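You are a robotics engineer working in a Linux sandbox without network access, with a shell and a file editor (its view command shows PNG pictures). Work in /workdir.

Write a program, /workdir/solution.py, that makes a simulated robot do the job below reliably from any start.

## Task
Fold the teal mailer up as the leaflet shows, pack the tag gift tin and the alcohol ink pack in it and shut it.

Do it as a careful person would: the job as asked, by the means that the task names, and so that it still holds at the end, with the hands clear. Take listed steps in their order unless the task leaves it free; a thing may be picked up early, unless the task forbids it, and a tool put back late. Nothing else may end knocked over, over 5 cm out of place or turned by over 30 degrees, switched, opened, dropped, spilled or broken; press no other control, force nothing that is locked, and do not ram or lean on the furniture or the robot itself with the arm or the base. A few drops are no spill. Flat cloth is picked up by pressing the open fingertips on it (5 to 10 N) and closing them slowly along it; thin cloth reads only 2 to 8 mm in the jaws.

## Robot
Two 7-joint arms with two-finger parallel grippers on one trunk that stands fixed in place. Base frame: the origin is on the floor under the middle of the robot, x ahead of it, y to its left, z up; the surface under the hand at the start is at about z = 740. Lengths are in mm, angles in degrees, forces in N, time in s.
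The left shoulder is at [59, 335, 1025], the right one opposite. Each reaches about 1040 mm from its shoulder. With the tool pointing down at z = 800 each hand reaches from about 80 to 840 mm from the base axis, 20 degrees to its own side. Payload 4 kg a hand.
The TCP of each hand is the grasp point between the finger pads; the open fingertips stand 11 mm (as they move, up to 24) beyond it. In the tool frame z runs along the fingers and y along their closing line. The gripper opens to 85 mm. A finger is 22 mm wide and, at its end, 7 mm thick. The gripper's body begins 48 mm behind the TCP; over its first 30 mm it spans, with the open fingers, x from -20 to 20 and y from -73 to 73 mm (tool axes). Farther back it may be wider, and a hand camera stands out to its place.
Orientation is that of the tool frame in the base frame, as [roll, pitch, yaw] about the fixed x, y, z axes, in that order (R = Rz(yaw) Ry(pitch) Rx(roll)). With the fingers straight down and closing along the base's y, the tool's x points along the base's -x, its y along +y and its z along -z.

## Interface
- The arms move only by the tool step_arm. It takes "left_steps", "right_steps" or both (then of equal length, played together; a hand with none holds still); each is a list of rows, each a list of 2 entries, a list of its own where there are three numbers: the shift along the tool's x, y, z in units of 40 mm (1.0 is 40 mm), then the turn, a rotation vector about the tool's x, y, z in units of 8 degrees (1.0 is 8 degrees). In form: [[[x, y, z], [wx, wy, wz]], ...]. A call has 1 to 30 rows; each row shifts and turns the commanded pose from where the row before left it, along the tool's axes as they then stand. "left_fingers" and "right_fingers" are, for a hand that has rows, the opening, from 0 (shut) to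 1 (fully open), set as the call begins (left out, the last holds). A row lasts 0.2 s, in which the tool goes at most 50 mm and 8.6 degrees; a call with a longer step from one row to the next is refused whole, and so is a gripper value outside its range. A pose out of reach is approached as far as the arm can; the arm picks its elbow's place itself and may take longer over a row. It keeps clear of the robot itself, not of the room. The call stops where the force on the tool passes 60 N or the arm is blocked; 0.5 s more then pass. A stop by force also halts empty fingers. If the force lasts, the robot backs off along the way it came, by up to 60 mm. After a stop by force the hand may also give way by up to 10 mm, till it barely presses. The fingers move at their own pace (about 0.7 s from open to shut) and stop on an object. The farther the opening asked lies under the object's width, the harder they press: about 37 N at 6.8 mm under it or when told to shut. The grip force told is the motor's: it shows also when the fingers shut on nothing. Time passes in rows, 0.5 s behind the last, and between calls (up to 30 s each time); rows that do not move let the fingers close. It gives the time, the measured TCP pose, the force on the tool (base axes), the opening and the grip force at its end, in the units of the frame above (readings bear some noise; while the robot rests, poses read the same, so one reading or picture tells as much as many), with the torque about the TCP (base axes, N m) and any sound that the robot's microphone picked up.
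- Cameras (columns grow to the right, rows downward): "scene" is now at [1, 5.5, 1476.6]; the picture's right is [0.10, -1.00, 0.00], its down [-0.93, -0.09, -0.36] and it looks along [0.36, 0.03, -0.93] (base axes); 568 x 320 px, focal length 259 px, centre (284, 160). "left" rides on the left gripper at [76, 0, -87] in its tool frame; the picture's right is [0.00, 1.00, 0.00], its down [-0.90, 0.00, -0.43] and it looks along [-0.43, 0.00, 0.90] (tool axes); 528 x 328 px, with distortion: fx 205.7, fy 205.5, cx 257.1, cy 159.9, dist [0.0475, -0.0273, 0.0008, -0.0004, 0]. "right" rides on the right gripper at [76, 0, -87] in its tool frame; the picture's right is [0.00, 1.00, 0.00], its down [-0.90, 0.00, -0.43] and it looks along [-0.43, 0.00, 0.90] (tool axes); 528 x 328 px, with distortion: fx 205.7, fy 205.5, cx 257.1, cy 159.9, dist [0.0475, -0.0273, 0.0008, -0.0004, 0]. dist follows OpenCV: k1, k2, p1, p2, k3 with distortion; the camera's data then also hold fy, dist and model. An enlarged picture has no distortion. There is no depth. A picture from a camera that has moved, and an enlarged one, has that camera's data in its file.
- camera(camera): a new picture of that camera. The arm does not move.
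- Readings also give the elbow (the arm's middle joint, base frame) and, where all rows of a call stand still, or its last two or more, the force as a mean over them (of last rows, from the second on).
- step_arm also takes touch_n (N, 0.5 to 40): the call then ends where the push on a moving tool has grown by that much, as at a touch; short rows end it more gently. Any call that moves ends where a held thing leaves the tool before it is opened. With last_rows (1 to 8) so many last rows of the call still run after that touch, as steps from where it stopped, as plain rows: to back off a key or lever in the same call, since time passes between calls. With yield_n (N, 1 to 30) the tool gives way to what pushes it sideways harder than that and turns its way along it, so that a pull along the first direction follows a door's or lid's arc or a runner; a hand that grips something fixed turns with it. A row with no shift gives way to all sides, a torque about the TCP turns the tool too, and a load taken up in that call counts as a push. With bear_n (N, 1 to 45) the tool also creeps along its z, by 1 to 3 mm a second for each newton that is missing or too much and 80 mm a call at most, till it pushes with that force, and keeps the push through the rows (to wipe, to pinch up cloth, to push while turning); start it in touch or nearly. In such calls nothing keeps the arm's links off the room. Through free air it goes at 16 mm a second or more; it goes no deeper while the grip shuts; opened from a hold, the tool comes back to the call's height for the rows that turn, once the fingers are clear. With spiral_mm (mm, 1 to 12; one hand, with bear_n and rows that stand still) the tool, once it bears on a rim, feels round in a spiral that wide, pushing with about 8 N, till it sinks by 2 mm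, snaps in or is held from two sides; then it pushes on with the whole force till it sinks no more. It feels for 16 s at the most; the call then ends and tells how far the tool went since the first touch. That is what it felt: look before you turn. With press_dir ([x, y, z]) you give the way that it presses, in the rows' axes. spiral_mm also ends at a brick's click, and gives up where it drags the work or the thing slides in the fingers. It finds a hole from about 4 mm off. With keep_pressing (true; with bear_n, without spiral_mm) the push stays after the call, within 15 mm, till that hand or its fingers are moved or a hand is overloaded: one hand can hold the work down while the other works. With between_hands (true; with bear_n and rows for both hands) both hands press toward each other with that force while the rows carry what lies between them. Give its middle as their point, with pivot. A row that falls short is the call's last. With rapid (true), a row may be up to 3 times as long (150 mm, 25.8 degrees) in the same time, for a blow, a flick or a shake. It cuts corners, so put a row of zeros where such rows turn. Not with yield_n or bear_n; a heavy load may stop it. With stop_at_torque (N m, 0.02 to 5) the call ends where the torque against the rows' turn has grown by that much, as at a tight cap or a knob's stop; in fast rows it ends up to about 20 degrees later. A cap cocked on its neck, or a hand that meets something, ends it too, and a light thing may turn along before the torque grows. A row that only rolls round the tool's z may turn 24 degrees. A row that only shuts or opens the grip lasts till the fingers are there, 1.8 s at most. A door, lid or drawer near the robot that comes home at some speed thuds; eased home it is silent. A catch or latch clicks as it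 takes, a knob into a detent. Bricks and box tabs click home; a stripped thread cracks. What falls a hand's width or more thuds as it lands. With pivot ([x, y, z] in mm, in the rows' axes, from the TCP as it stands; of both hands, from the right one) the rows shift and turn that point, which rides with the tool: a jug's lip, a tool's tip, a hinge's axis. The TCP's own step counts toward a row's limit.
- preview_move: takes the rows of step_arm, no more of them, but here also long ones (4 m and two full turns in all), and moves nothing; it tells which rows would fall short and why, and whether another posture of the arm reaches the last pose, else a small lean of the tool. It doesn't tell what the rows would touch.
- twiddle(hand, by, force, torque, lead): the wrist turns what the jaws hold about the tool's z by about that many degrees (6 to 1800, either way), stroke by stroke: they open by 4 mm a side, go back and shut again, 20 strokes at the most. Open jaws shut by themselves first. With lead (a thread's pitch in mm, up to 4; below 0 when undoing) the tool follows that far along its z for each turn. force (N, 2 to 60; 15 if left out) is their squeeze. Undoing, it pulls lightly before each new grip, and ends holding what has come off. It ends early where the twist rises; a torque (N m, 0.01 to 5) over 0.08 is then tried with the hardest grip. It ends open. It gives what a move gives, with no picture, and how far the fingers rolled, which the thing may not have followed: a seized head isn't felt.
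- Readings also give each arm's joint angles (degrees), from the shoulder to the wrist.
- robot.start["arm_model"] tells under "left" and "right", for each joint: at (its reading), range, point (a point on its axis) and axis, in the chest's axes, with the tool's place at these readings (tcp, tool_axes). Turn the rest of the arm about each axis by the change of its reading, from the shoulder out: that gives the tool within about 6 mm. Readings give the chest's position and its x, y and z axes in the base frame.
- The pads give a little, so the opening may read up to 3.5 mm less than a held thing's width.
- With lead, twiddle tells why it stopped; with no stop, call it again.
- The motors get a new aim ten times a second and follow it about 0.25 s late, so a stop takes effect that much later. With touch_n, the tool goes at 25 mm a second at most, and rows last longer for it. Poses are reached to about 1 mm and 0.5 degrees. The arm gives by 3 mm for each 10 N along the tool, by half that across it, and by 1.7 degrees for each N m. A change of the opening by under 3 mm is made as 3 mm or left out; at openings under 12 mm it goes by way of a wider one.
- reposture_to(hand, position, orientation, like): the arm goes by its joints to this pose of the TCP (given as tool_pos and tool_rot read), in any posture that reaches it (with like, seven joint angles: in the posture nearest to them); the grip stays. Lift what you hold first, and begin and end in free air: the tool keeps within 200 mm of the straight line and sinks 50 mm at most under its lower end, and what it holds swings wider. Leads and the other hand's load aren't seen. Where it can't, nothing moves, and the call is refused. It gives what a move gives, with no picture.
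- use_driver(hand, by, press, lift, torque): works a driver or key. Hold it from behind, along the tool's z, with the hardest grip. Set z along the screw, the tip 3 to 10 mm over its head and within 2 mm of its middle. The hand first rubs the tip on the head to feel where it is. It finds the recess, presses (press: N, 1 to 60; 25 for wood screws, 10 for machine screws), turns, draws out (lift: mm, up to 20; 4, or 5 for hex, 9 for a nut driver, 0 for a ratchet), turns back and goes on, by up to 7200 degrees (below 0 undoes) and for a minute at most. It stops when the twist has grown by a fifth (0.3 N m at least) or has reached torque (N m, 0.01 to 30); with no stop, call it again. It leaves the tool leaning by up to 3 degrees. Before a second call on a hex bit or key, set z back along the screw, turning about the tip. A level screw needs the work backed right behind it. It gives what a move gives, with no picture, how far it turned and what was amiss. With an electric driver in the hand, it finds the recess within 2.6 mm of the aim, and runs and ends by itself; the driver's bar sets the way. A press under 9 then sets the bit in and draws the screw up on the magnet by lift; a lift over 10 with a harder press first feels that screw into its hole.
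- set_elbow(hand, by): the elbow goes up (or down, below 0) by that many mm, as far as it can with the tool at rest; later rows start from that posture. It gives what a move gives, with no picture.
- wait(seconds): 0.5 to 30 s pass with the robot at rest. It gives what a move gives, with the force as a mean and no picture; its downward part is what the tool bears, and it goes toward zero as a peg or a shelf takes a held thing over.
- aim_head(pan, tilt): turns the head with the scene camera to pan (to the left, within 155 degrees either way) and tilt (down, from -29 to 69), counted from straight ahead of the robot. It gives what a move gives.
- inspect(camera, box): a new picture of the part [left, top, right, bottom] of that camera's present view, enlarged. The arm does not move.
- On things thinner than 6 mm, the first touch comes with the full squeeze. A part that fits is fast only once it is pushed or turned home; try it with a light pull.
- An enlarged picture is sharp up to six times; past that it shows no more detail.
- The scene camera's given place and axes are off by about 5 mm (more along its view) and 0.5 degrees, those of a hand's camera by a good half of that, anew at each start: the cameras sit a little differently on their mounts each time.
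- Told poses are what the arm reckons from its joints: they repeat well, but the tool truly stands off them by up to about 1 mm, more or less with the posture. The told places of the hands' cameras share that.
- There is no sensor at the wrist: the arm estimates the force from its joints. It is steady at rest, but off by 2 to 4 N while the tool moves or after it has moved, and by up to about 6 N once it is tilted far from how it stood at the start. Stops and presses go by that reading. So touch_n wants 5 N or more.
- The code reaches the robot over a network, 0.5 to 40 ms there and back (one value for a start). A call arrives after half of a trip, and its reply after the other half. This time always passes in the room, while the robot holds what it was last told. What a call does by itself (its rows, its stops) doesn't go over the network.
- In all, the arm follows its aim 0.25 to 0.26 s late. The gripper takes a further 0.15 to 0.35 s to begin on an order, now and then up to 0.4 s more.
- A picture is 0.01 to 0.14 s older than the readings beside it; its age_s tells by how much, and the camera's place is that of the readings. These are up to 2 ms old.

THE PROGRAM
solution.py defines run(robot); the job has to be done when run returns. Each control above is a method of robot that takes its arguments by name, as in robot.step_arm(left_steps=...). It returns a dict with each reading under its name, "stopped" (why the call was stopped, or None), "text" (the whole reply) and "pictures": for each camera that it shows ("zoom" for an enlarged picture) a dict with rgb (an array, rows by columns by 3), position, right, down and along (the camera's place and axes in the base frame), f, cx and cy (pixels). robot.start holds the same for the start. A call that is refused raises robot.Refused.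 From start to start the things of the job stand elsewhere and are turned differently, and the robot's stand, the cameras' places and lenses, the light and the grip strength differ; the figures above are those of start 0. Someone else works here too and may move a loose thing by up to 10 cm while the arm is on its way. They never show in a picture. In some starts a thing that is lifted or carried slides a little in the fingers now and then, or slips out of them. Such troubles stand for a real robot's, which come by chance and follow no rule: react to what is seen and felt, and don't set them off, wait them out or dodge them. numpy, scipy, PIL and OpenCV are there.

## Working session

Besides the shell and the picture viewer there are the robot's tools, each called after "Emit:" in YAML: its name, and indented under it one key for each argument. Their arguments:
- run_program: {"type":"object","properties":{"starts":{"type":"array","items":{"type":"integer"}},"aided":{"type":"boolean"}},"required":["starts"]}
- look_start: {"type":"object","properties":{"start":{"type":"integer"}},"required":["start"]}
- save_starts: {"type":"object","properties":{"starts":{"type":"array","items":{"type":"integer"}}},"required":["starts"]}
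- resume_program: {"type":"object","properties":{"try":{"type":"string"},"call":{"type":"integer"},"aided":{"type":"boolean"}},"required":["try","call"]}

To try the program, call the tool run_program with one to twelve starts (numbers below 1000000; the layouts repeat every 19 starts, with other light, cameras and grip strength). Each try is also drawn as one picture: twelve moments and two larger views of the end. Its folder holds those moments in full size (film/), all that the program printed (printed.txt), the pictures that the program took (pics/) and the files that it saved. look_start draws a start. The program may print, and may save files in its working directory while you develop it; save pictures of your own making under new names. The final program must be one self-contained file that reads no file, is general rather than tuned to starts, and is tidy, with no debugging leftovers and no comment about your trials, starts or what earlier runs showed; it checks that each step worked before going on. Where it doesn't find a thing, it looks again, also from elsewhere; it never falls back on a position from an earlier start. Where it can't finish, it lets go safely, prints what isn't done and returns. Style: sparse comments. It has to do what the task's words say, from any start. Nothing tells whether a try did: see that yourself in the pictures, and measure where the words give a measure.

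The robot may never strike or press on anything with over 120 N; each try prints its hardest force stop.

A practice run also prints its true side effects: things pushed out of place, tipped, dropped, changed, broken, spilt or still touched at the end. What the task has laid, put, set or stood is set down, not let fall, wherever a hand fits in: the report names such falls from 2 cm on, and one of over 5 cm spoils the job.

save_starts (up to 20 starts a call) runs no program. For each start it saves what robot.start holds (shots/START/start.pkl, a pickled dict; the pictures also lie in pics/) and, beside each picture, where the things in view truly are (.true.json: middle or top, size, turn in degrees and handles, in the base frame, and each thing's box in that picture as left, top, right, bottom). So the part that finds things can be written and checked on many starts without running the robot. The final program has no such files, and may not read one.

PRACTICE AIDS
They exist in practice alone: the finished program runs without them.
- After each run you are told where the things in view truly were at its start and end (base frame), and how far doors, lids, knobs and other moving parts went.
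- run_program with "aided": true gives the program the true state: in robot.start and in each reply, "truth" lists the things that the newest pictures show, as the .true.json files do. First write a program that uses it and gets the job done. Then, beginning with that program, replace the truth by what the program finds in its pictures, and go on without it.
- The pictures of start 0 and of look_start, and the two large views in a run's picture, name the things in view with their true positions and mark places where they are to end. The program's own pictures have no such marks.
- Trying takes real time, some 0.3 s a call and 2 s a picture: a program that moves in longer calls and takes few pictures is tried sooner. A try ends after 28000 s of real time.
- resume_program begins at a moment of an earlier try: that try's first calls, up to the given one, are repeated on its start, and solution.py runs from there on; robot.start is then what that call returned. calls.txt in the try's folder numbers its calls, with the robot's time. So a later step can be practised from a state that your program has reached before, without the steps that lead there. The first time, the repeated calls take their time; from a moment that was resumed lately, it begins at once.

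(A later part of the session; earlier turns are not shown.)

Emit:
run_program:
  starts: [0,1,2,3,5,7]
  aided: true

```text
start 0: the program ran to its end; ended at 837 s after 561 calls; force stops 0; side effects: none; picture: runs/075_start0/film.png
truly, at the start (base frame, mm): teal mailer middle [399.0, 45.0, 741.0], turned -73.0 degrees; tag gift tin middle [485.0, 301.0, 748.0], turned 7.0 degrees; teal mailer inside top [403.0, 46.0, 743.0], turned -73.0 degrees; alcohol ink pack middle [506.0, -289.0, 754.0], turned 54.0 degrees; teal mailer left lid wing middle [540.0, 200.0, 741.0], turned to 0.0 degrees (shut 90.0, open 0.0); teal mailer left back ear middle [452.0, 181.0, 741.0], turned to 0.0 degrees (shut 90.0, open 0.0); teal mailer right inner wall middle [459.0, -150.0, 741.0], turned to 0.0 degrees (shut 90.0, open 0.0); teal mailer left wall top middle [351.0, 203.0, 741.0], turned to 0.0 degrees (shut 90.0, open 0.0); teal mailer left outer wall middle [362.0, 167.0, 741.0], turned to -0.0 degrees (shut 90.0, open 0.0); teal mailer left inner wall middle [340.0, 239.0, 741.0], turned to 0.0 degrees (shut 90.0, open 0.0); teal mailer right wall top middle [448.0, -114.0, 741.0], turned to 0.0 degrees (shut 90.0, open 0.0); teal mailer lid middle [572.0, 97.0, 741.0], turned to -0.0 degrees (shut 90.0, open 0.0); teal mailer back wall middle [487.0, 71.0, 741.0], turned to -0.0 degrees (shut 90.0, open 0.0); teal mailer right outer wall middle [437.0, -78.0, 741.0], turned to -0.0 degrees (shut 90.0, open 0.0); teal mailer right back ear middle [519.0, -39.0, 741.0], turned to 0.0 degrees (shut 90.0, open 0.0); teal mailer tuck flap middle [654.0, 122.0, 741.0], turned to -0.0 degrees (shut 90.0, open 0.0)
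truly, at the end (base frame, mm): teal mailer middle [472.0, 4.0, 741.0], turned -91.0 degrees; teal mailer left wall top middle [474.0, 94.0, 811.0], turned to 84.4 degrees (shut 90.0, open 0.0); teal mailer right wall top middle [471.0, -86.0, 810.0], turned to 91.4 degrees (shut 90.0, open 0.0); teal mailer left outer wall middle [474.0, 98.0, 776.0], turned to 89.6 degrees (shut 90.0, open 0.0); teal mailer left front ear middle [442.0, 95.0, 775.0], turned to 89.5 degrees (shut 90.0, open 0.0); teal mailer left lid wing middle [475.0, 87.0, 783.0], turned to 88.8 degrees (shut 90.0, open 0.0); teal mailer right outer wall middle [471.0, -89.0, 776.0], turned to 89.6 degrees (shut 90.0, open 0.0); teal mailer left inner wall middle [474.0, 91.0, 777.0], turned to 95.2 degrees (shut 90.0, open 0.0); teal mailer right lid wing middle [473.0, -78.0, 783.0], turned to 88.6 degrees (shut 90.0, open 0.0); teal mailer right front ear middle [439.0, -85.0, 775.0], turned to 89.5 degrees (shut 90.0, open 0.0); teal mailer right inner wall middle [471.0, -82.0, 776.0], turned to 88.6 degrees (shut 90.0, open 0.0); teal mailer lid middle [473.0, 4.0, 808.0], turned to 91.5 degrees (shut 90.0, open 0.0); teal mailer front wall middle [415.0, 5.0, 776.0], turned to 89.4 degrees (shut 90.0, open 0.0); teal mailer tuck flap middle [418.0, 5.0, 775.0], turned to 88.1 degrees (shut 90.0, open 0.0); teal mailer back wall middle [528.0, 3.0, 776.0], turned to 90.6 degrees (shut 90.0, open 0.0)
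truly, parts that move: teal mailer left lid wing turns from 90 (shut) to 0 (open) degrees: 0 at the start, -0.1 to 95.8 on the way, 88.8 at the end; teal mailer left back ear turns from 90 (shut) to 0 (open) degrees: 0 at the start, -38.4 to 144.4 on the way, 89.5 at the end; teal mailer right inner wall turns from 90 (shut) to 0 (open) degrees: 0 at the start, 0 to 154.3 on the way, 88.6 at the end; teal mailer left wall top turns from 90 (shut) to 0 (open) degrees: 0 at the start, -0.6 to 89.1 on the way, 84.4 at the end; teal mailer left outer wall turns from 90 (shut) to 0 (open) degrees: -0 at the start, -4.1 to 90.5 on the way, 89.6 at the end; teal mailer left inner wall turns from 90 (shut) to 0 (open) degrees: 0 at the start, 0 to 154.4 on the way, 95.2 at the end; teal mailer right wall top turns from 90 (shut) to 0 (open) degrees: 0 at the start, -0.4 to 94.9 on the way, 91.4 at the end; teal mailer lid turns from 90 (shut) to 0 (open) degrees: -0 at the start, -8.7 to 91.5 on the way, 91.5 at the end

start 1: the program ran to its end; ended at 774 s after 526 calls; force stops 0; side effects: none; picture: runs/075_start1/film.png
truly, at the start (base frame, mm): teal mailer middle [476.0, -12.0, 741.0], turned -135.0 degrees; tag gift tin middle [508.0, 356.0, 748.0], turned 76.0 degrees; teal mailer inside top [478.0, -15.0, 743.0], turned -135.0 degrees; alcohol ink pack middle [485.0, -325.0, 754.0], turned -85.0 degrees; teal mailer right lid wing middle [527.0, -216.0, 741.0], turned to 0.0 degrees (shut 90.0, open 0.0); teal mailer right back ear middle [458.0, -157.0, 741.0], turned to 0.0 degrees (shut 90.0, open 0.0); teal mailer lid middle [603.0, -140.0, 741.0], turned to -0.0 degrees (shut 90.0, open 0.0); teal mailer back wall middle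 [540.0, -77.0, 741.0], turned to -0.0 degrees (shut 90.0, open 0.0); teal mailer right outer wall middle [385.0, -103.0, 741.0], turned to -0.0 degrees (shut 90.0, open 0.0); teal mailer tuck flap middle [664.0, -201.0, 741.0], turned to -0.0 degrees (shut 90.0, open 0.0); teal mailer right wall top middle [358.0, -130.0, 741.0], turned to 0.0 degrees (shut 90.0, open 0.0); teal mailer right inner wall middle [332.0, -156.0, 741.0], turned to 0.0 degrees (shut 90.0, open 0.0); teal mailer left front ear middle [494.0, 132.0, 741.0], turned to -0.0 degrees (shut 90.0, open 0.0); teal mailer left lid wing middle [679.0, -64.0, 741.0], turned to 0.0 degrees (shut 90.0, open 0.0); teal mailer left inner wall middle [619.0, 131.0, 741.0], turned to 0.0 degrees (shut 90.0, open 0.0); teal mailer left wall top middle [593.0, 105.0, 741.0], turned to 0.0 degrees (shut 90.0, open 0.0)
truly, at the end (base frame, mm): teal mailer middle [478.0, -36.0, 741.0], turned -88.0 degrees; tag gift tin middle [509.0, 360.0, 748.0], turned 0.0 degrees; teal mailer inside top [482.0, -36.0, 743.0], turned -88.0 degrees; alcohol ink pack middle [488.0, -340.0, 754.0], turned 0.0 degrees; teal mailer right lid wing middle [544.0, -142.0, 865.0], turned to 0.9 degrees (shut 90.0, open 0.0); teal mailer right inner wall middle [481.0, -142.0, 819.0], turned to 55.6 degrees (shut 90.0, open 0.0); teal mailer right wall top middle [481.0, -172.0, 799.0], turned to 43.7 degrees (shut 90.0, open 0.0); teal mailer left lid wing middle [539.0, 73.0, 865.0], turned to -0.1 degrees (shut 90.0, open 0.0); teal mailer tuck flap middle [547.0, -34.0, 951.0], turned to 0.5 degrees (shut 90.0, open 0.0); teal mailer right outer wall middle [481.0, -151.0, 769.0], turned to 51.3 degrees (shut 90.0, open 0.0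); teal mailer right front ear middle [447.0, -129.0, 776.0], turned to 84.9 degrees (shut 90.0, open 0.0); teal mailer right back ear middle [514.0, -128.0, 776.0], turned to 84.1 degrees (shut 90.0, open 0.0); teal mailer left inner wall middle [472.0, 167.0, 742.0], turned to 0.0 degrees (shut 90.0, open 0.0); teal mailer lid middle [542.0, -34.0, 865.0], turned to -0.6 degrees (shut 90.0, open 0.0); teal mailer left wall top middle [473.0, 130.0, 742.0], turned to -0.2 degrees (shut 90.0, open 0.0); teal mailer left front ear middle [442.0, 55.0, 776.0], turned to 84.8 degrees (shut 90.0, open 0.0)
truly, parts that move: teal mailer right lid wing turns from 90 (shut) to 0 (open) degrees: 0 at the start, 0 to 5.7 on the way, 0.9 at the end; teal mailer right back ear turns from 90 (shut) to 0 (open) degrees: 0 at the start, -34.2 to 145 on the way, 84.1 at the end; teal mailer lid turns from 90 (shut) to 0 (open) degrees: -0 at the start, -8.6 to 14 on the way, -0.6 at the end; teal mailer back wall turns from 90 (shut) to 0 (open) degrees: -0 at the start, -0 to 149.8 on the way, 86.7 at the end; teal mailer right outer wall turns from 90 (shut) to 0 (open) degrees: -0 at the start, -1.4 to 90.4 on the way, 51.3 at the end; teal mailer tuck flap turns from 90 (shut) to 0 (open) degrees: -0 at the start, -0 to 0.9 on the way, 0.5 at the end; teal mailer right wall top turns from 90 (shut) to 0 (open) degrees: 0 at the start, -0.3 to 94.3 on the way, 43.7 at the end; teal mailer right inner wall turns from 90 (shut) to 0 (open) degrees: 0 at the start, 0 to 154.3 on the way, 55.6 at the end
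Not done: the right side, the left side, packing the alcohol ink pack, packing the tag gift tin, the wings, shutting the lid (the right wall panel stands at 51 degrees).

start 2: the program ran to its end; ended at 816 s after 540 calls; force stops 0; side effects: none; picture: runs/075_start2/film.png
truly, at the start (base frame, mm): teal mailer middle [346.0, -35.0, 741.0], turned -89.0 degrees; tag gift tin middle [335.0, 317.0, 748.0], turned 138.0 degrees; teal mailer inside top [350.0, -35.0, 743.0], turned -89.0 degrees; alcohol ink pack middle [421.0, -365.0, 754.0], turned -41.0 degrees; teal mailer right back ear middle [437.0, -149.0, 741.0], turned to 0.0 degrees (shut 90.0, open 0.0); teal mailer right inner wall middle [348.0, -238.0, 741.0], turned to 0.0 degrees (shut 90.0, open 0.0); teal mailer right lid wing middle [528.0, -140.0, 741.0], turned to 0.0 degrees (shut 90.0, open 0.0); teal mailer right wall top middle [348.0, -200.0, 741.0], turned to 0.0 degrees (shut 90.0, open 0.0); teal mailer left back ear middle [435.0, 81.0, 741.0], turned to 0.0 degrees (shut 90.0, open 0.0); teal mailer right outer wall middle [348.0, -163.0, 741.0], turned to -0.0 degrees (shut 90.0, open 0.0); teal mailer left lid wing middle [525.0, 75.0, 741.0], turned to 0.0 degrees (shut 90.0, open 0.0); teal mailer left outer wall middle [345.0, 93.0, 741.0], turned to -0.0 degrees (shut 90.0, open 0.0); teal mailer left wall top middle [345.0, 131.0, 741.0], turned to 0.0 degrees (shut 90.0, open 0.0); teal mailer left inner wall middle [344.0, 169.0, 741.0], turned to 0.0 degrees (shut 90.0, open 0.0); teal mailer back wall middle [437.0, -34.0, 741.0], turned to -0.0 degrees (shut 90.0, open 0.0); teal mailer lid middle [527.0, -33.0, 741.0], turned to -0.0 degrees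 (shut 90.0, open 0.0)
truly, at the end (base frame, mm): teal mailer middle [471.0, -1.0, 741.0], turned -92.0 degrees; teal mailer right wall top middle [468.0, -91.0, 811.0], turned to 89.7 degrees (shut 90.0, open 0.0); teal mailer left wall top middle [473.0, 89.0, 811.0], turned to 84.1 degrees (shut 90.0, open 0.0); teal mailer right outer wall middle [468.0, -94.0, 776.0], turned to 89.6 degrees (shut 90.0, open 0.0); teal mailer right lid wing middle [470.0, -84.0, 783.0], turned to 88.1 degrees (shut 90.0, open 0.0); teal mailer left outer wall middle [473.0, 93.0, 776.0], turned to 89.7 degrees (shut 90.0, open 0.0); teal mailer right inner wall middle [468.0, -88.0, 777.0], turned to 90.7 degrees (shut 90.0, open 0.0); teal mailer left lid wing middle [475.0, 82.0, 783.0], turned to 88.5 degrees (shut 90.0, open 0.0); teal mailer left inner wall middle [473.0, 86.0, 777.0], turned to 95.9 degrees (shut 90.0, open 0.0); teal mailer lid middle [472.0, -1.0, 809.0], turned to 91.5 degrees (shut 90.0, open 0.0); teal mailer tuck flap middle [417.0, 1.0, 776.0], turned to 88.1 degrees (shut 90.0, open 0.0); teal mailer front wall middle [414.0, 1.0, 776.0], turned to 89.6 degrees (shut 90.0, open 0.0); teal mailer back wall middle [527.0, -2.0, 776.0], turned to 90.3 degrees (shut 90.0, open 0.0)
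truly, parts that move: teal mailer right back ear turns from 90 (shut) to 0 (open) degrees: 0 at the start, -39.4 to 144.9 on the way, 89.5 at the end; teal mailer right inner wall turns from 90 (shut) to 0 (open) degrees: 0 at the start, 0 to 154.3 on the way, 90.7 at the end; teal mailer right lid wing turns from 90 (shut) to 0 (open) degrees: 0 at the start, -0.4 to 94.9 on the way, 88.1 at the end; teal mailer right wall top turns from 90 (shut) to 0 (open) degrees: 0 at the start, -0.3 to 93.7 on the way, 89.7 at the end; teal mailer left back ear turns from 90 (shut) to 0 (open) degrees: 0 at the start, -39.4 to 144.1 on the way, 89.5 at the end; teal mailer right outer wall turns from 90 (shut) to 0 (open) degrees: -0 at the start, -0.1 to 90.4 on the way, 89.6 at the end; teal mailer left lid wing turns from 90 (shut) to 0 (open) degrees: 0 at the start, 0 to 94.7 on the way, 88.5 at the end; teal mailer left outer wall turns from 90 (shut) to 0 (open) degrees: -0 at the start, -1.7 to 90.5 on the way, 89.7 at the end

start 3: the program ran to its end; ended at 934 s after 627 calls; force stops 0; side effects: none; picture: runs/075_start3/film.png
truly, at the start (base frame, mm): teal mailer middle [394.0, 47.0, 741.0], turned -120.0 degrees; tag gift tin middle [424.0, 364.0, 748.0], turned -69.0 degrees; teal mailer inside top [398.0, 45.0, 743.0], turned -120.0 degrees; alcohol ink pack middle [513.0, -338.0, 754.0], turned -155.0 degrees; teal mailer right lid wing middle [498.0, -136.0, 741.0], turned to 0.0 degrees (shut 90.0, open 0.0); teal mailer lid middle [551.0, -42.0, 741.0], turned to -0.0 degrees (shut 90.0, open 0.0); teal mailer tuck flap middle [626.0, -84.0, 741.0], turned to -0.0 degrees (shut 90.0, open 0.0); teal mailer right back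 ear middle [415.0, -97.0, 741.0], turned to 0.0 degrees (shut 90.0, open 0.0); teal mailer back wall middle [474.0, 2.0, 741.0], turned to -0.0 degrees (shut 90.0, open 0.0); teal mailer left inner wall middle [495.0, 224.0, 741.0], turned to 0.0 degrees (shut 90.0, open 0.0); teal mailer left wall top middle [476.0, 191.0, 741.0], turned to 0.0 degrees (shut 90.0, open 0.0); teal mailer left outer wall middle [458.0, 158.0, 741.0], turned to -0.0 degrees (shut 90.0, open 0.0); teal mailer left back ear middle [529.0, 103.0, 741.0], turned to 0.0 degrees (shut 90.0, open 0.0); teal mailer left front ear middle [373.0, 191.0, 741.0], turned to -0.0 degrees (shut 90.0, open 0.0); teal mailer left lid wing middle [604.0, 52.0, 741.0], turned to 0.0 degrees (shut 90.0, open 0.0); teal mailer right outer wall middle [331.0, -64.0, 741.0], turned to -0.0 degrees (shut 90.0, open 0.0)
truly, at the end (base frame, mm): teal mailer middle [492.0, -41.0, 741.0], turned -86.0 degrees; teal mailer right wall top middle [499.0, -131.0, 811.0], turned to 85.4 degrees (shut 90.0, open 0.0); teal mailer right outer wall middle [499.0, -134.0, 776.0], turned to 89.7 degrees (shut 90.0, open 0.0); teal mailer right lid wing middle [500.0, -123.0, 783.0], turned to 88.1 degrees (shut 90.0, open 0.0); teal mailer right inner wall middle [498.0, -127.0, 777.0], turned to 94.9 degrees (shut 90.0, open 0.0); teal mailer left wall top middle [486.0, 49.0, 811.0], turned to 86.8 degrees (shut 90.0, open 0.0); teal mailer lid middle [493.0, -41.0, 809.0], turned to 91.5 degrees (shut 90.0, open 0.0); teal mailer left outer wall middle [485.0, 53.0, 776.0], turned to 89.6 degrees (shut 90.0, open 0.0); teal mailer front wall middle [436.0, -45.0, 776.0], turned to 90.0 degrees (shut 90.0, open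 0.0); teal mailer tuck flap middle [439.0, -45.0, 776.0], turned to 88.1 degrees (shut 90.0, open 0.0); teal mailer left front ear middle [454.0, 47.0, 775.0], turned to 89.5 degrees (shut 90.0, open 0.0); teal mailer left lid wing middle [488.0, 42.0, 783.0], turned to 88.1 degrees (shut 90.0, open 0.0); teal mailer left inner wall middle [486.0, 46.0, 777.0], turned to 93.5 degrees (shut 90.0, open 0.0); teal mailer back wall middle [548.0, -37.0, 776.0], turned to 90.4 degrees (shut 90.0, open 0.0)
truly, parts that move: teal mailer right lid wing turns from 90 (shut) to 0 (open) degrees: 0 at the start, -0.8 to 94.6 on the way, 88.1 at the end; teal mailer lid turns from 90 (shut) to 0 (open) degrees: -0 at the start, -7 to 91.5 on the way, 91.5 at the end; teal mailer tuck flap turns from 90 (shut) to 0 (open) degrees: -0 at the start, -0 to 107.7 on the way, 88.1 at the end; teal mailer right back ear turns from 90 (shut) to 0 (open) degrees: 0 at the start, -37.3 to 144.4 on the way, 89.5 at the end; teal mailer back wall turns from 90 (shut) to 0 (open) degrees: -0 at the start, -0 to 150.5 on the way, 90.4 at the end; teal mailer left inner wall turns from 90 (shut) to 0 (open) degrees: 0 at the start, 0 to 154.3 on the way, 93.5 at the end; teal mailer left wall top turns from 90 (shut) to 0 (open) degrees: 0 at the start, -0.6 to 91.6 on the way, 86.8 at the end; teal mailer left outer wall turns from 90 (shut) to 0 (open) degrees: -0 at the start, -1.6 to 90.5 on the way, 89.6 at the end

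start 5: the program ran to its end; ended at 945 s after 645 calls; force stops 0; side effects: none; picture: runs/075_start5/film.png
truly, at the start (base frame, mm): teal mailer middle [501.0, 32.0, 741.0], turned -93.0 degrees; tag gift tin middle [541.0, 350.0, 748.0], turned -101.0 degrees; teal mailer inside top [505.0, 32.0, 743.0], turned -93.0 degrees; alcohol ink pack middle [487.0, -311.0, 754.0], turned -136.0 degrees; teal mailer right inner wall middle [490.0, -171.0, 741.0], turned to 0.0 degrees (shut 90.0, open 0.0); teal mailer right wall top middle [492.0, -133.0, 741.0], turned to 0.0 degrees (shut 90.0, open 0.0); teal mailer right outer wall middle [494.0, -96.0, 741.0], turned to -0.0 degrees (shut 90.0, open 0.0); teal mailer right back ear middle [584.0, -87.0, 741.0], turned to 0.0 degrees (shut 90.0, open 0.0); teal mailer left wall top middle [510.0, 198.0, 741.0], turned to 0.0 degrees (shut 90.0, open 0.0); teal mailer left outer wall middle [508.0, 160.0, 741.0], turned to -0.0 degrees (shut 90.0, open 0.0); teal mailer left inner wall middle [512.0, 235.0, 741.0], turned to 0.0 degrees (shut 90.0, open 0.0); teal mailer right front ear middle [405.0, -78.0, 741.0], turned to -0.0 degrees (shut 90.0, open 0.0); teal mailer left front ear middle [418.0, 152.0, 741.0], turned to -0.0 degrees (shut 90.0, open 0.0); teal mailer left back ear middle [597.0, 142.0, 741.0], turned to 0.0 degrees (shut 90.0, open 0.0); teal mailer right lid wing middle [675.0, -85.0, 741.0], turned to 0.0 degrees (shut 90.0, open 0.0); teal mailer back wall middle [592.0, 27.0, 741.0], turned to -0.0 degrees (shut 90.0, open 0.0)
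truly, at the end (base frame, mm): teal mailer middle [477.0, -101.0, 741.0], turned -93.0 degrees; teal mailer right wall top middle [472.0, -191.0, 811.0], turned to 84.4 degrees (shut 90.0, open 0.0); teal mailer right lid wing middle [475.0, -183.0, 783.0], turned to 88.1 degrees (shut 90.0, open 0.0); teal mailer right outer wall middle [472.0, -194.0, 776.0], turned to 89.7 degrees (shut 90.0, open 0.0); teal mailer right inner wall middle [473.0, -187.0, 777.0], turned to 95.9 degrees (shut 90.0, open 0.0); teal mailer lid middle [478.0, -101.0, 809.0], turned to 91.5 degrees (shut 90.0, open 0.0); teal mailer tuck flap middle [423.0, -98.0, 776.0], turned to 88.1 degrees (shut 90.0, open 0.0); teal mailer front wall middle [420.0, -98.0, 776.0], turned to 89.9 degrees (shut 90.0, open 0.0); teal mailer back wall middle [533.0, -103.0, 776.0], turned to 90.5 degrees (shut 90.0, open 0.0); teal mailer left wall top middle [481.0, -11.0, 811.0], turned to 89.9 degrees (shut 90.0, open 0.0); teal mailer left lid wing middle [483.0, -18.0, 783.0], turned to 88.1 degrees (shut 90.0, open 0.0); teal mailer left inner wall middle [481.0, -14.0, 777.0], turned to 90.5 degrees (shut 90.0, open 0.0); teal mailer left front ear middle [450.0, -9.0, 775.0], turned to 89.5 degrees (shut 90.0, open 0.0); teal mailer left outer wall middle [481.0, -7.0, 776.0], turned to 89.6 degrees (shut 90.0, open 0.0)
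truly, parts that move: teal mailer right inner wall turns from 90 (shut) to 0 (open) degrees: 0 at the start, 0 to 154.3 on the way, 95.9 at the end; teal mailer right wall top turns from 90 (shut) to 0 (open) degrees: 0 at the start, -0.6 to 90.6 on the way, 84.4 at the end; teal mailer right outer wall turns from 90 (shut) to 0 (open) degrees: -0 at the start, -0.7 to 90.4 on the way, 89.7 at the end; teal mailer right back ear turns from 90 (shut) to 0 (open) degrees: 0 at the start, -38.3 to 144.5 on the way, 89.5 at the end; teal mailer left wall top turns from 90 (shut) to 0 (open) degrees: 0 at the start, -0.6 to 93.3 on the way, 89.9 at the end; teal mailer left outer wall turns from 90 (shut) to 0 (open) degrees: -0 at the start, -2.8 to 90.5 on the way, 89.6 at the end; teal mailer left inner wall turns from 90 (shut) to 0 (open) degrees: 0 at the start, 0 to 154.3 on the way, 90.5 at the end; teal mailer right front ear turns from 90 (shut) to 0 (open) degrees: -0 at the start, -40.2 to 148.1 on the way, 89.5 at the end

start 7: the program ran to its end; ended at 724 s after 487 calls; force stops 0; side effects: none; picture: runs/075_start7/film.png
truly, at the start (base frame, mm): teal mailer middle [414.0, -1.0, 741.0], turned -135.0 degrees; tag gift tin middle [366.0, 387.0, 748.0], turned 106.0 degrees; teal mailer inside top [417.0, -4.0, 743.0], turned -135.0 degrees; alcohol ink pack middle [348.0, -377.0, 754.0], turned 85.0 degrees; teal mailer left front ear middle [431.0, 144.0, 741.0], turned to -0.0 degrees (shut 90.0, open 0.0); teal mailer left inner wall middle [557.0, 143.0, 741.0], turned to 0.0 degrees (shut 90.0, open 0.0); teal mailer right back ear middle [397.0, -146.0, 741.0], turned to 0.0 degrees (shut 90.0, open 0.0); teal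 mailer left wall top middle [531.0, 117.0, 741.0], turned to 0.0 degrees (shut 90.0, open 0.0); teal mailer right lid wing middle [467.0, -205.0, 741.0], turned to 0.0 degrees (shut 90.0, open 0.0); teal mailer back wall middle [479.0, -65.0, 741.0], turned to -0.0 degrees (shut 90.0, open 0.0); teal mailer left outer wall middle [504.0, 90.0, 741.0], turned to -0.0 degrees (shut 90.0, open 0.0); teal mailer lid middle [542.0, -128.0, 741.0], turned to -0.0 degrees (shut 90.0, open 0.0); teal mailer right outer wall middle [324.0, -92.0, 741.0], turned to -0.0 degrees (shut 90.0, open 0.0); teal mailer right wall top middle [297.0, -119.0, 741.0], turned to 0.0 degrees (shut 90.0, open 0.0); teal mailer right inner wall middle [271.0, -146.0, 741.0], turned to 0.0 degrees (shut 90.0, open 0.0); teal mailer tuck flap middle [603.0, -188.0, 741.0], turned to -0.0 degrees (shut 90.0, open 0.0)
truly, at the end (base frame, mm): teal mailer middle [484.0, -78.0, 741.0], turned -99.0 degrees; tag gift tin middle [366.0, 387.0, 748.0], turned 106.0 degrees; teal mailer inside top [488.0, -79.0, 743.0], turned -99.0 degrees; alcohol ink pack middle [348.0, -377.0, 754.0], turned 85.0 degrees; teal mailer right lid wing middle [533.0, -194.0, 865.0], turned to 0.9 degrees (shut 90.0, open 0.0); teal mailer right wall top middle [464.0, -213.0, 799.0], turned to 38.2 degrees (shut 90.0, open 0.0); teal mailer right inner wall middle [469.0, -180.0, 810.0], turned to 78.0 degrees (shut 90.0, open 0.0); teal mailer tuck flap middle [557.0, -89.0, 950.0], turned to 0.2 degrees (shut 90.0, open 0.0); teal mailer right outer wall middle [467.0, -192.0, 769.0], turned to 51.6 degrees (shut 90.0, open 0.0); teal mailer right front ear middle [437.0, -164.0, 776.0], turned to 85.3 degrees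 (shut 90.0, open 0.0); teal mailer lid middle [550.0, -88.0, 865.0], turned to -0.4 degrees (shut 90.0, open 0.0); teal mailer right back ear middle [504.0, -175.0, 776.0], turned to 83.5 degrees (shut 90.0, open 0.0); teal mailer front wall middle [426.0, -69.0, 776.0], turned to 86.1 degrees (shut 90.0, open 0.0); teal mailer back wall middle [542.0, -87.0, 776.0], turned to 85.6 degrees (shut 90.0, open 0.0); teal mailer left inner wall middle [514.0, 123.0, 742.0], turned to 0.3 degrees (shut 90.0, open 0.0); teal mailer left lid wing middle [566.0, 18.0, 865.0], turned to -0.0 degrees (shut 90.0, open 0.0)
truly, parts that move: teal mailer left front ear turns from 90 (shut) to 0 (open) degrees: -0 at the start, -44.3 to 147.4 on the way, 84.7 at the end; teal mailer left inner wall turns from 90 (shut) to 0 (open) degrees: 0 at the start, 0 to 1 on the way, 0.3 at the end; teal mailer right back ear turns from 90 (shut) to 0 (open) degrees: 0 at the start, -35.2 to 144.5 on the way, 83.5 at the end; teal mailer left wall top turns from 90 (shut) to 0 (open) degrees: 0 at the start, -0.6 to 0.7 on the way, -0.1 at the end; teal mailer right lid wing turns from 90 (shut) to 0 (open) degrees: 0 at the start, 0 to 6.1 on the way, 0.9 at the end; teal mailer back wall turns from 90 (shut) to 0 (open) degrees: -0 at the start, -0 to 150 on the way, 85.6 at the end; teal mailer left outer wall turns from 90 (shut) to 0 (open) degrees: -0 at the start, -2.3 to 0.4 on the way, 0 at the end; teal mailer lid turns from 90 (shut) to 0 (open) degrees: -0 at the start, -9 to 13.8 on the way, -0.4 at the end
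Not done: the right side, the left side, packing the alcohol ink pack, packing the tag gift tin, the wings, shutting the lid (the right wall panel stands at 50 degrees).
```

```bash
cd /workdir; dev/lg - "STUCK|TEXT|ELBOW|NEAR|REFUSED|== end"
```

```text
#### 075_start0
 TEXT t=483.1 heard: click, click
STUCK the left wall panel stands at 36 degrees
 TEXT t=675.0 heard: click, click
== end t=836.7
#### 075_start1
STUCK the right wall panel stands at 51 degrees
STUCK the right wall panel stands at 51 degrees
STUCK the right wall panel stands at 51 degrees
STUCK the right wall panel stands at 51 degrees
Not done: the right side, the left side, packing the alcohol ink pack, packing the tag gift tin, the wings, shutting the lid (the right wall panel stands at 51 degrees).
#### 075_start2
 ELBOW t=4.4 right [210.9 -474. 1391.1]
 TEXT t=459.7 heard: click, click
STUCK the left wall panel stands at 38 degrees
 TEXT t=653.1 heard: click, click
== end t=816.1
#### 075_start3
STUCK the right wall panel stands at 48 degrees
 TEXT t=574.0 heard: click, click
 ELBOW t=669.3 right [376. -482.9 1257.1]
STUCK the left wall panel stands at 46 degrees
 TEXT t=773.3 heard: click, click
 ELBOW t=799.5 right [298.9 -507. 1322.9]
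== end t=934.3
#### 075_start5
STUCK the right wall panel stands at 48 degrees
 TEXT t=594.9 heard: click, click
 ELBOW t=689.2 right [378. -479.9 1256.]
STUCK the left wall panel stands at 48 degrees
 TEXT t=784.3 heard: click, click
== end t=945.1
#### 075_start7
 ELBOW t=290.6 left [362.9 479.2 1275.9]
STUCK the right wall panel stands at 50 degrees
STUCK the right wall panel stands at 51 degrees
STUCK the right wall panel stands at 50 degrees
STUCK the right wall panel stands at 50 degrees
Not done: the right side, the left side, packing the alcohol ink pack, packing the tag gift tin, the wings, shutting the lid (the right wall panel stands at 50 degrees).
```

```bash
cd /workdir; for s in 1 3 0; do echo "### $s"; awk '/== the right side/{f=1} /== packing the alc/{f=0} f' runs/075_start$s/log.txt | grep -vE "pry |pried|180 t|J (left|right)|set_elbow|reposture" | cut -c1-190 | sed 's/  */ /g; s/\[ /[/g; s/ \]/]/g' | head -42; done
```

```text
### 1
== the right side t=413.1
 V28 t=426 q0.95 (472 3 -87.0) err -0 0 -0.0 FW=83/89
hold t=431.6 | l e[-0.1 3.3 11.5] F[-4.4 1.2 19.8] w0.0 j42,109
 V29 t=433 q0.92 (472 3 -87.0) err 0 0 -0.0
 V30 t=446 q0.95 (472 3 -87.0) err 0 0 -0.0 RIW=15/18
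 V31 t=459 q0.93 (472 4 -87.2) err 0 1 -0.2 RWT=11/12 RIW=93/91
 V32 t=461 q0.90 (472 4 -87.2) err 0 1 -0.2
 V33 t=473 q0.91 (472 4 -87.2) err 0 1 -0.2 ROW=18/19
 V34 t=482 q0.93 (473 3 -87.2) err 1 0 -0.2 ROW=47/46
 >> press t=488.8 BW=85 RBE=89 RFE=89 RIW=102 ROW=85 RWT=18 M[0.4 -0.6 1.] y-87 t0 | r e[0.5 1. 6.6] F[-0.3 -3.2 13.9]
 >> 0 t=499.1 RIW=127 ROW=90 RWT=43 M[9.5 1.9 1.] y-88 t0 | l e[-1.4 1.5 -0.5] F[-5.2 0.1 -1.] | r e[1.5 2.7 6.3] F[2. -0.8 12.2]
-13 t=500.5 | l e[-0.2 0.4 0.3] F[-1. -0.3 -0.5] w0.0 j1,163 | r e[-0. 2.6 8.1] F[0.9 0.4 15.8] w0.0 j41,-119
-17 t=501.9 | l e[-0.4 0.4 0.3] F[-1. -0.4 -0.7] w0.0 j1,163 | r e[-0.4 2.6 11.9] F[1.6 -1. 21.6] w0.0 j41,-119
-22 t=503.3 | l e[-0.3 0.2 0.4] F[-1.1 -0.4 -0.8] w0.0 j1,163 | r e[-0.8 2.6 16.7] F[2.9 -3.6 31.3] w0.0 j41,-120
 >> 5 t=505.8 RIW=106 RWT=70 M[10.5 1.9 6.] y-88 t3 | l e[-1.1 0.4 0.6] F[-2.8 -0.6 0.2] | r e[-0.8 2.6 4.1] F[-2.3 1.5 7.2]
-13 t=507.2 | l e[-2. 0.5 0.2] F[-3.5 -0.1 -0.3] w0.0 j1,162 | r e[-1.4 2.6 8.2] F[-0.7 -1.1 14.5] w0.0 j41,-118
-17 t=508.6 | l e[-1.9 0.5 0.2] F[-3.5 0.3 -1.1] w0.0 j1,162 | r e[-1.8 2.6 11.9] F[-0.8 -3. 22.1] w0.0 j41,-118
-22 t=509.9 | l e[-2. 0.5 0.2] F[-3.7 0.5 -1.5] w0.0 j1,162 | r e[-3.1 2.8 16.9] F[-0.9 -4.9 29.4] w0.0 j41,-118
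 >> 9 t=512.5 M[12.6 2.8 10.] y-88 t5 | l e[-1.2 0.3 1.1] F[-4.6 -1. 1.3] | r e[0.2 2.8 4.5] F[-0.3 -0.5 6.2]
-13 t=513.9 | l e[-1.6 0.2 0.6] F[-3.9 -0.1 -0.7] w0.0 j1,162 | r e[-1.2 2.6 8.3] F[-0.8 -1. 13.9] w0.0 j41,-118
-17 t=515.2 | l e[-1.3 0.2 0.9] F[-3.9 -0. -1.1] w0.0 j1,162 | r e[-1.6 2.7 12.] F[-1.1 -2.5 21.5] w0.0 j41,-118
-22 t=516.6 | l e[-1.4 0.1 1.] F[-3.7 0.1 -1.] w0.0 j1,162 | r e[-3. 2.9 16.8] F[-1.6 -5.3 29.4] w0.0 j40,-118
 >> 13 t=519.1 RIW=110 M[14.6 2.7 13.] y-88 t7 | l e[-1.1 0.4 0.6] F[-2.9 -0.7 0.2] | r e[0.1 2.8 4.3] F[-1.9 -0.5 8.3]
-13 t=520.6 | l e[-2.2 0.3 0.4] F[-3.8 -0.3 -0.4] w0.0 j1,162 | r e[-0.5 2.7 8.2] F[-2.1 -1.7 13.9] w0.0 j41,-117
-17 t=522.0 | l e[-2.2 0.5 0.4] F[-3.9 -0.2 -0.9] w0.0 j1,162 | r e[-1.3 2.7 12.1] F[-1.7 -4.1 21.8] w0.0 j40,-117
-22 t=523.3 | l e[-1.9 0.5 0.8] F[-3.9 0.4 -0.6] w0.0 j1,162 | r e[-1.7 2.9 17.] F[-2.1 -5.8 28.1] w0.0 j40,-117
 V35 t=542 q0.89 (476 -10 -88.2) err 0 1 -0.2 RFE=90/85 RBE=90/84 RWT=90/49 RIW=90/45
STUCK the right wall panel stands at 51 degrees
 V36 t=557 q0.81 (475 -11 -88.3) err -1 0 -0.3 ROW=52
hold t=561.8 | l e[1.6 3. 11.9] F[-2. -0.1 20.] w0.0 j40,116
 >> press t=568.1 FW=87 RBE=84 RFE=85 RIW=64 ROW=55 RWT=52 M[0.1 0.5 1.] y-88 t0 | r e[0.6 1.4 2.2] F[0.9 -0.5 2.7]
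 >> 0 t=574.8 RIW=68 RWT=49 M[0.1 0.5 3.] y-88 t1 | l e[-3.6 1.7 1.5] F[-7.7 0. 4.6] | r e[3.1 2.2 3.3] F[2.8 -2.3 6.1]
-13 t=576.2 | l e[-4.9 1.7 0.6] F[-9.7 -0. 3.5] w0.0 j3,139 | r e[3.6 2.3 6.9] F[3. -3.2 12.2] w0.0 j41,-107
-17 t=577.5 | l e[-5.2 1.7 -0.2] F[-9.7 0.3 2.3] w0.0 j3,139 | r e[3.2 2.3 10.] F[2.7 -5.1 19.6] w0.0 j41,-107
-22 t=578.9 | l e[-5.4 1.8 -0.6] F[-9.7 0.5 1.3] w0.0 j3,139 | r e[2.7 2.3 14.7] F[4.2 -7.3 27.7] w0.0 j41,-106
 >> 5 t=581.4 BW=87 RIW=77 RWT=41 M[1.1 0.5 10.] y-88 t5 | l e[-2.4 1.4 0.9] F[-4.9 -0.1 2.8] | r e[1.8 2.6 3.4] F[-0.5 -1.4 6.9]
-13 t=582.8 | l e[-3.6 1.5 0.6] F[-6.8 0.1 1.2] w0.0 j3,138 | r e[2.4 2.7 7.2] F[0.8 -3.5 14.5] w0.0 j41,-106
-17 t=584.2 | l e[-4.1 1.5 0.2] F[-7.6 0.5 1.1] w0.0 j3,138 | r e[1.4 3. 10.8] F[1. -4.8 20.1] w0.0 j41,-106
-22 t=585.6 | l e[-5.4 2.1 -0.5] F[-8.6 1. -0.3] w0.0 j3,138 | r e[0.2 3.2 15.3] F[0.9 -7.2 27.4] w0.0 j40,-106
 >> 9 t=588.1 M[3.1 1.4 12.] y-88 t7 | l e[-2.3 1.8 0.9] F[-3.6 -0.7 1.7] | r e[1.8 3.2 3.8] F[-1.7 1.5 7.]
-13 t=589.5 | l e[-3.8 1.9 0.5] F[-5.4 -0.7 0.] w0.0 j3,138 | r e[2.2 3. 7.4] F[0.3 -1.6 14.] w0.0 j41,-106
-17 t=590.8 | l e[-4. 2. 0.2] F[-6.3 -0.3 -0.3] w0.0 j3,138 | r e[1.5 3.2 11.] F[0.4 -2.7 19.4] w0.0 j41,-106
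### 3
== the right side t=409.0
 V31 t=423 q0.89 (470 5 -86.3) err -1 1 -0.3
hold t=428.0 | l e[-1.2 3. 12.1] F[-3.8 -1.1 20.8] w0.0 j41,109
 V32 t=430 q0.81 (470 5 -86.3) err -1 1 -0.3
 V33 t=442 q0.85 (470 5 -86.4) err -1 1 -0.4 RIW=14/17
 V34 t=456 q0.82 (471 5 -86.4) err -1 1 -0.4 RBE=85/83 RWT=11/12 RIW=93/91
 V35 t=458 q0.83 (471 5 -86.5) err -1 1 -0.5
 V36 t=470 q0.81 (471 5 -86.5) err -1 1 -0.5 ROW=19/20
 V37 t=479 q0.76 (471 5 -86.5) err -1 1 -0.5 ROW=48/47
 >> press t=485.5 BW=85 RBE=89 RFE=89 RIW=100 ROW=85 RWT=16 M[0.8 0.6 1.] y-86 t0 | r e[0. 0.9 7.2] F[1.5 -3.1 12.]
 >> 0 t=496.1 RIW=128 ROW=89 M[34.9 0.6 1.] y-86 t0 | l e[-0.7 1.2 0.1] F[0.1 -0.3 -1.8] | r e[1. 0.8 0.7] F[0.4 0.5 0.2]
-13 t=497.5 | l e[-0.6 0.7 -0.1] F[-0.7 0.1 -0.9] w0.0 j0,152 | r e[0.6 1. 1.3] F[1. 0.5 1.6] w0.0 j40,-119
-17 t=498.8 | l e[-0.6 0.8 -0.1] F[-0.7 -0.2 -0.7] w0.0 j0,152 | r e[0.2 1.2 0.5] F[0.2 -0.7 2.8] w0.0 j40,-119
-22 t=500.2 | l e[-0.6 0.8 -0.1] F[-0.6 0. -0.9] w0.0 j0,152 | r e[0.9 1.3 0.8] F[0.3 0.2 0.7] w0.0 j39,-119
 >> 5 t=502.7 M[40.8 -0.8 1.] y-86 t0 | l e[-0.5 0.5 0.2] F[-0.8 0.3 -1.2] | r e[0.4 0.7 0.4] F[-1.3 -0.5 0.]
-13 t=504.1 | l e[-1.4 0.6 0.1] F[-0.8 0.3 -1.] w0.0 j0,152 | r e[1. 1.1 1.4] F[0. 0.4 1.1] w0.0 j40,-118
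-17 t=505.5 | l e[-1.5 0.6 0.1] F[-0.9 0.4 -1.2] w0.0 j0,152 | r e[0.4 0.4 0.5] F[-0.5 1.2 1.1] w0.0 j39,-118
-22 t=506.9 | l e[-1.5 0.6 0.1] F[-0.9 0.3 -0.7] w0.0 j0,152 | r e[1. 0.3 1.1] F[-1. 0.7 2.] w0.0 j39,-118
 >> 9 t=509.4 M[44.8 -1. 1.] y-85 t0 | l e[-1.1 0.4 -0.4] F[0.2 -0.1 0.] | r e[0.1 0.8 0.8] F[-0.7 -1.2 0.5]
-13 t=510.8 | l e[-1. 1.2 -0.3] F[0.6 -0.1 0.3] w0.0 j0,151 | r e[0.3 0.8 1.2] F[-0.2 -0.8 1.5] w0.0 j40,-118
-17 t=512.2 | l e[-1. 1.1 -0.3] F[0.6 -0.3 0.2] w0.0 j0,152 | r e[0.9 1.1 0.8] F[-0.3 -0.1 0.6] w0.0 j39,-118
-22 t=513.6 | l e[-1. 1.1 -0.3] F[0.6 -0.2 0.3] w0.0 j0,152 | r e[0.4 0.7 0.6] F[1. -1.4 1.] w0.0 j39,-119
 >> 13 t=516.0 M[49.9 -0.4 1.] y-85 t0 | l e[-0.8 1. -0.] F[-1. 0.4 -1.1] | r e[0. 0.7 0.8] F[-1. -0. -0.3]
-13 t=517.4 | l e[-0.7 0.9 0.1] F[-1.1 -0.6 -0.7] w0.0 j0,151 | r e[0.8 0.9 0.8] F[0.4 -0.9 1.1] w0.0 j40,-118
-17 t=518.8 | l e[-0.7 0.9 0.1] F[-1.3 -0.3 -0.4] w0.0 j0,151 | r e[0.3 1. 1.1] F[0.9 1.5 1.5] w0.0 j39,-118
-22 t=520.2 | l e[-0.7 0.9 0.1] F[-1.1 -0.5 -0.5] w0.0 j0,151 | r e[0.8 0.5 0.8] F[-0.9 -0.2 1.7] w0.0 j38,-118
 V38 t=539 q0.31 (472 -24 -84.9) err -4 40 0.1 FW=91/86 BW=81 LID=8/-1 TF=7/0 LLW=-5/0 RFE=90/86 RBE=90/86 ROW=30/49 RWT=90/12
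 V39 t=539 q0.78 (476 -64 -84.8) err -0 0 0.2 BW=88/89 LID=1/-1 TF=0/0 LLW=1/0 ROW=48/49
STUCK the right wall panel stands at 48 degrees
 V40 t=554 q0.61 (476 -64 -84.5) err 0 0 0.5 LFE=84/68 LBE=86/69 ROW=43
hold t=559.7 | l e[0.8 2.1 12.] F[-5.3 -0.3 19.6] w0.0 j43,110
 >> press t=565.9 BW=88 FW=86 LBE=69 LFE=68 RIW=98 RLW=-0.8 ROW=90 RWT=19 M[1.4 -0.2 1.] y-85 t0 | r e[1.3 1.6 6.6] F[4.2 -0.9 11.]
 >> 0 t=572.6 RIW=125 RWT=49 M[4.6 1.5 1.] y-85 t0 | l e[-3. 0.1 -1.3] F[-3.9 -0.1 -2.] | r e[1.2 2.8 6.] F[2.8 -1.2 9.3]
 TEXT t=574.0 heard: click, click
-13 t=574.0 | l e[-0.4 -0.2 0.4] F[-0.6 -0.1 -1.4] w0.0 j-2,128 | r e[0.1 2.8 7.4] F[0.9 -1.6 13.8] w0.0 j39,-98
 V41 t=592 q0.91 (477 -67 -85.1) err -1 1 -0.1 ROW=89/90
== the left side t=591.7
 V42 t=604 q0.83 (476 -67 -85.2) err -2 1 -0.2
hold t=608.8 | r e[1.8 3.7 11.9] F[3.3 -2.8 23.1] w0.0 j33,145
 V43 t=611 q0.81 (477 -67 -85.0) err -1 1 0.0
 V44 t=623 q0.78 (477 -67 -84.8) err -1 1 0.2 LIW=17/17
 V45 t=636 q0.79 (477 -68 -84.6) err -1 0 0.4 LFE=84/79 LBE=85/79 LWT=10/12 LIW=93/91
### 0
== the right side t=381.8
 V27 t=395 q0.86 (466 3 -88.1) err -2 1 -0.1
hold t=400.6 | l e[0.6 2.3 11.2] F[-3.7 -1.5 17.3] w0.0 j41,110
 V28 t=402 q0.87 (467 3 -88.2) err -1 1 -0.2
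 V29 t=414 q0.83 (467 3 -88.6) err -1 0 0.4 LID=3/-1 RIW=14/17
 V30 t=428 q0.84 (467 3 -88.6) err -1 1 0.4 RWT=10/12 RIW=93/91
 V31 t=430 q0.86 (467 4 -88.7) err -1 2 0.3
 V32 t=441 q0.90 (468 4 -88.7) err -0 2 0.3 ROW=18/18
 V33 t=451 q0.81 (468 3 -88.5) err -1 1 0.5 ROW=48/47
 >> press t=456.8 BW=85 FW=87 RBE=89 RFE=89 RIW=101 ROW=85 RWT=18 M[1.3 0.9 1.] y-89 t0 | r e[-0.7 1. 7.1] F[2.6 -5.3 10.1]
 >> 0 t=467.3 RIW=126 ROW=90 RWT=45 M[9.3 2.7 1.] y-89 t0 | l e[-1.2 1.8 -0.9] F[-1.6 5.7 -3.8] | r e[-0.5 1.8 6.6] F[1.5 -1.1 11.1]
-13 t=468.7 | l e[0.4 0.9 0.4] F[1.2 5.5 -2.5] w0.0 j2,160 | r e[-1.3 1.9 8.4] F[0.9 -3.1 14.5] w0.0 j41,-120
-17 t=470.0 | l e[0.4 0.7 0.2] F[1.2 5.4 -2.5] w0.0 j2,160 | r e[-1.7 1.8 12.2] F[1.6 -4.8 21.2] w0.0 j40,-120
-22 t=471.4 | l e[0.4 0.6 0.4] F[1.2 5.6 -2.4] w0.0 j2,160 | r e[-2.1 1.8 17.] F[3.2 -7.3 31.3] w0.0 j40,-120
 >> 5 t=473.9 RIW=109 RWT=69 M[9.3 2.7 8.] y-89 t4 | l e[-0.2 0.7 0.4] F[1.1 6. -2.4] | r e[-1.3 2.1 4.8] F[-1. -1.1 6.7]
-13 t=475.2 | l e[-0.8 0.7 0.1] F[-0.2 6.4 -2.9] w0.0 j2,160 | r e[-2. 2.2 8.7] F[0.4 -1.9 13.1] w0.0 j41,-119
-17 t=476.6 | l e[-0.9 0.6 0.2] F[-0.7 6.8 -3.4] w0.0 j2,160 | r e[-3.7 2.1 12.4] F[0.2 -3.3 21.8] w0.0 j40,-120
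-22 t=477.9 | l e[-0.9 0.6 0.3] F[-0.7 7. -3.2] w0.0 j2,160 | r e[-4.5 2.2 17.3] F[0.2 -5.6 31.1] w0.0 j40,-120
 >> 9 t=480.4 RIW=111 M[11.3 2.6 12.] y-89 t6 | l e[0. 1. -0.] F[0.8 6.2 -1.9] | r e[-1.4 2. 4.6] F[-2.1 0.1 4.6]
-13 t=481.7 | l e[-0.7 0.8 -0.3] F[-0.4 6. -2.5] w0.0 j2,160 | r e[-1.2 2. 8.3] F[0.6 -0.2 12.9] w0.0 j40,-119
 TEXT t=483.1 heard: click, click
-17 t=483.1 | l e[-0.7 0.8 -0.1] F[-0.6 6.2 -2.7] w0.0 j2,160 | r e[-2.6 2. 11.2] F[0.2 -1.7 19.7] w0.0 j40,-119
 V34 t=502 q0.93 (468 -15 -89.6) err -1 1 0.4 FW=83 RFE=90/90 ROW=89/90 RWT=90/95 RIW=90/86
== the left side t=501.9
 V35 t=514 q0.90 (468 -15 -89.7) err -1 1 0.3 FW=83/88
hold t=519.6 | r e[0.3 2.7 11.6] F[3.4 -1.7 20.8] w0.0 j36,124
 V36 t=521 q0.90 (469 -15 -89.4) err 0 1 0.6
 V37 t=534 q0.93 (469 -16 -89.1) err 0 0 -0.1 LIW=15/17
 V38 t=547 q0.81 (469 -16 -89.0) err 0 0 -0.0 LWT=10/12 LIW=92/91
 V39 t=548 q0.84 (469 -16 -88.9) err -0 0 0.1
 V40 t=560 q0.90 (469 -16 -89.0) err 0 -0 -0.0 LOW=17/18
 V41 t=569 q0.81 (469 -16 -89.1) err 0 -0 -0.1 FW=87/88 LOW=47/47
 >> press t=575.0 LBE=89 LFE=89 LIW=99 LOW=85 LWT=16 M[-0. -0.1 1.] y-89 t0 | l e[0.8 0.4 6.8] F[-2.7 -1.2 8.9]
 >> 0 t=583.9 LIW=135 LOW=90 LWT=24 M[-15. 2.1 1.] y-88 t0 | l e[-2.4 1.5 6.5] F[-8.4 -0.8 9.9] | r e[5.6 0.8 -5.8] F[5. 2.6 -11.5]
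-13 t=585.3 | l e[0.3 0.3 1.2] F[0.9 0.4 -1.] w0.0 j41,-120 | r e[0.4 -0. 0.7] F[-1.5 -0.4 0.] w0.0 j6,152
-17 t=586.6 | l e[0.5 0.3 4.8] F[-0.3 -1.1 5.3] w0.0 j41,-120 | r e[0.5 -0. 0.8] F[-1.5 -0.5 0.] w0.0 j6,152
-22 t=588.0 | l e[1.5 0.4 9.5] F[0.5 -2.9 14.6] w0.0 j41,-121 | r e[0.5 -0.1 0.9] F[-1.3 -0.5 0.] w0.0 j6,152
 >> 5 t=590.4 LBE=87 LFE=87 LIW=104 LOW=63 LWT=13 M[-48.1 -1.4 1.] y-91 t0 | l e[0.6 0.9 1.9] F[2.7 1.4 -0.1] | r e[0.5 0. 0.5] F[-1.1 -0.7 -1.2]
-13 t=591.7 | l e[0. -0.1 0.5] F[1.4 1.4 -2.2] w0.0 j41,-120 | r e[0.6 -0. 0.7] F[-0.9 -1.6 0.5] w0.0 j6,151
-17 t=593.1 | l e[0.6 0.3 0.8] F[1.1 0.8 -2.5] w0.0 j40,-120 | r e[0.6 -0.1 0.6] F[-1.2 -1.4 0.4] w0.0 j6,151
-22 t=594.4 | l e[-0.1 0.8 0.7] F[0.9 1. -2.5] w0.0 j39,-120 | r e[0.6 -0. 0.6] F[-1.2 -1.5 0.5] w0.0 j6,151
 >> 9 t=596.8 LBE=85 LIW=92 LOW=50 M[-48.1 -1.4 1.] y-91 t0 | l e[0.4 0.8 1.] F[1.8 0.5 -1.9] | r e[0.2 0. 0.6] F[-1.1 -1.5 -0.7]
```

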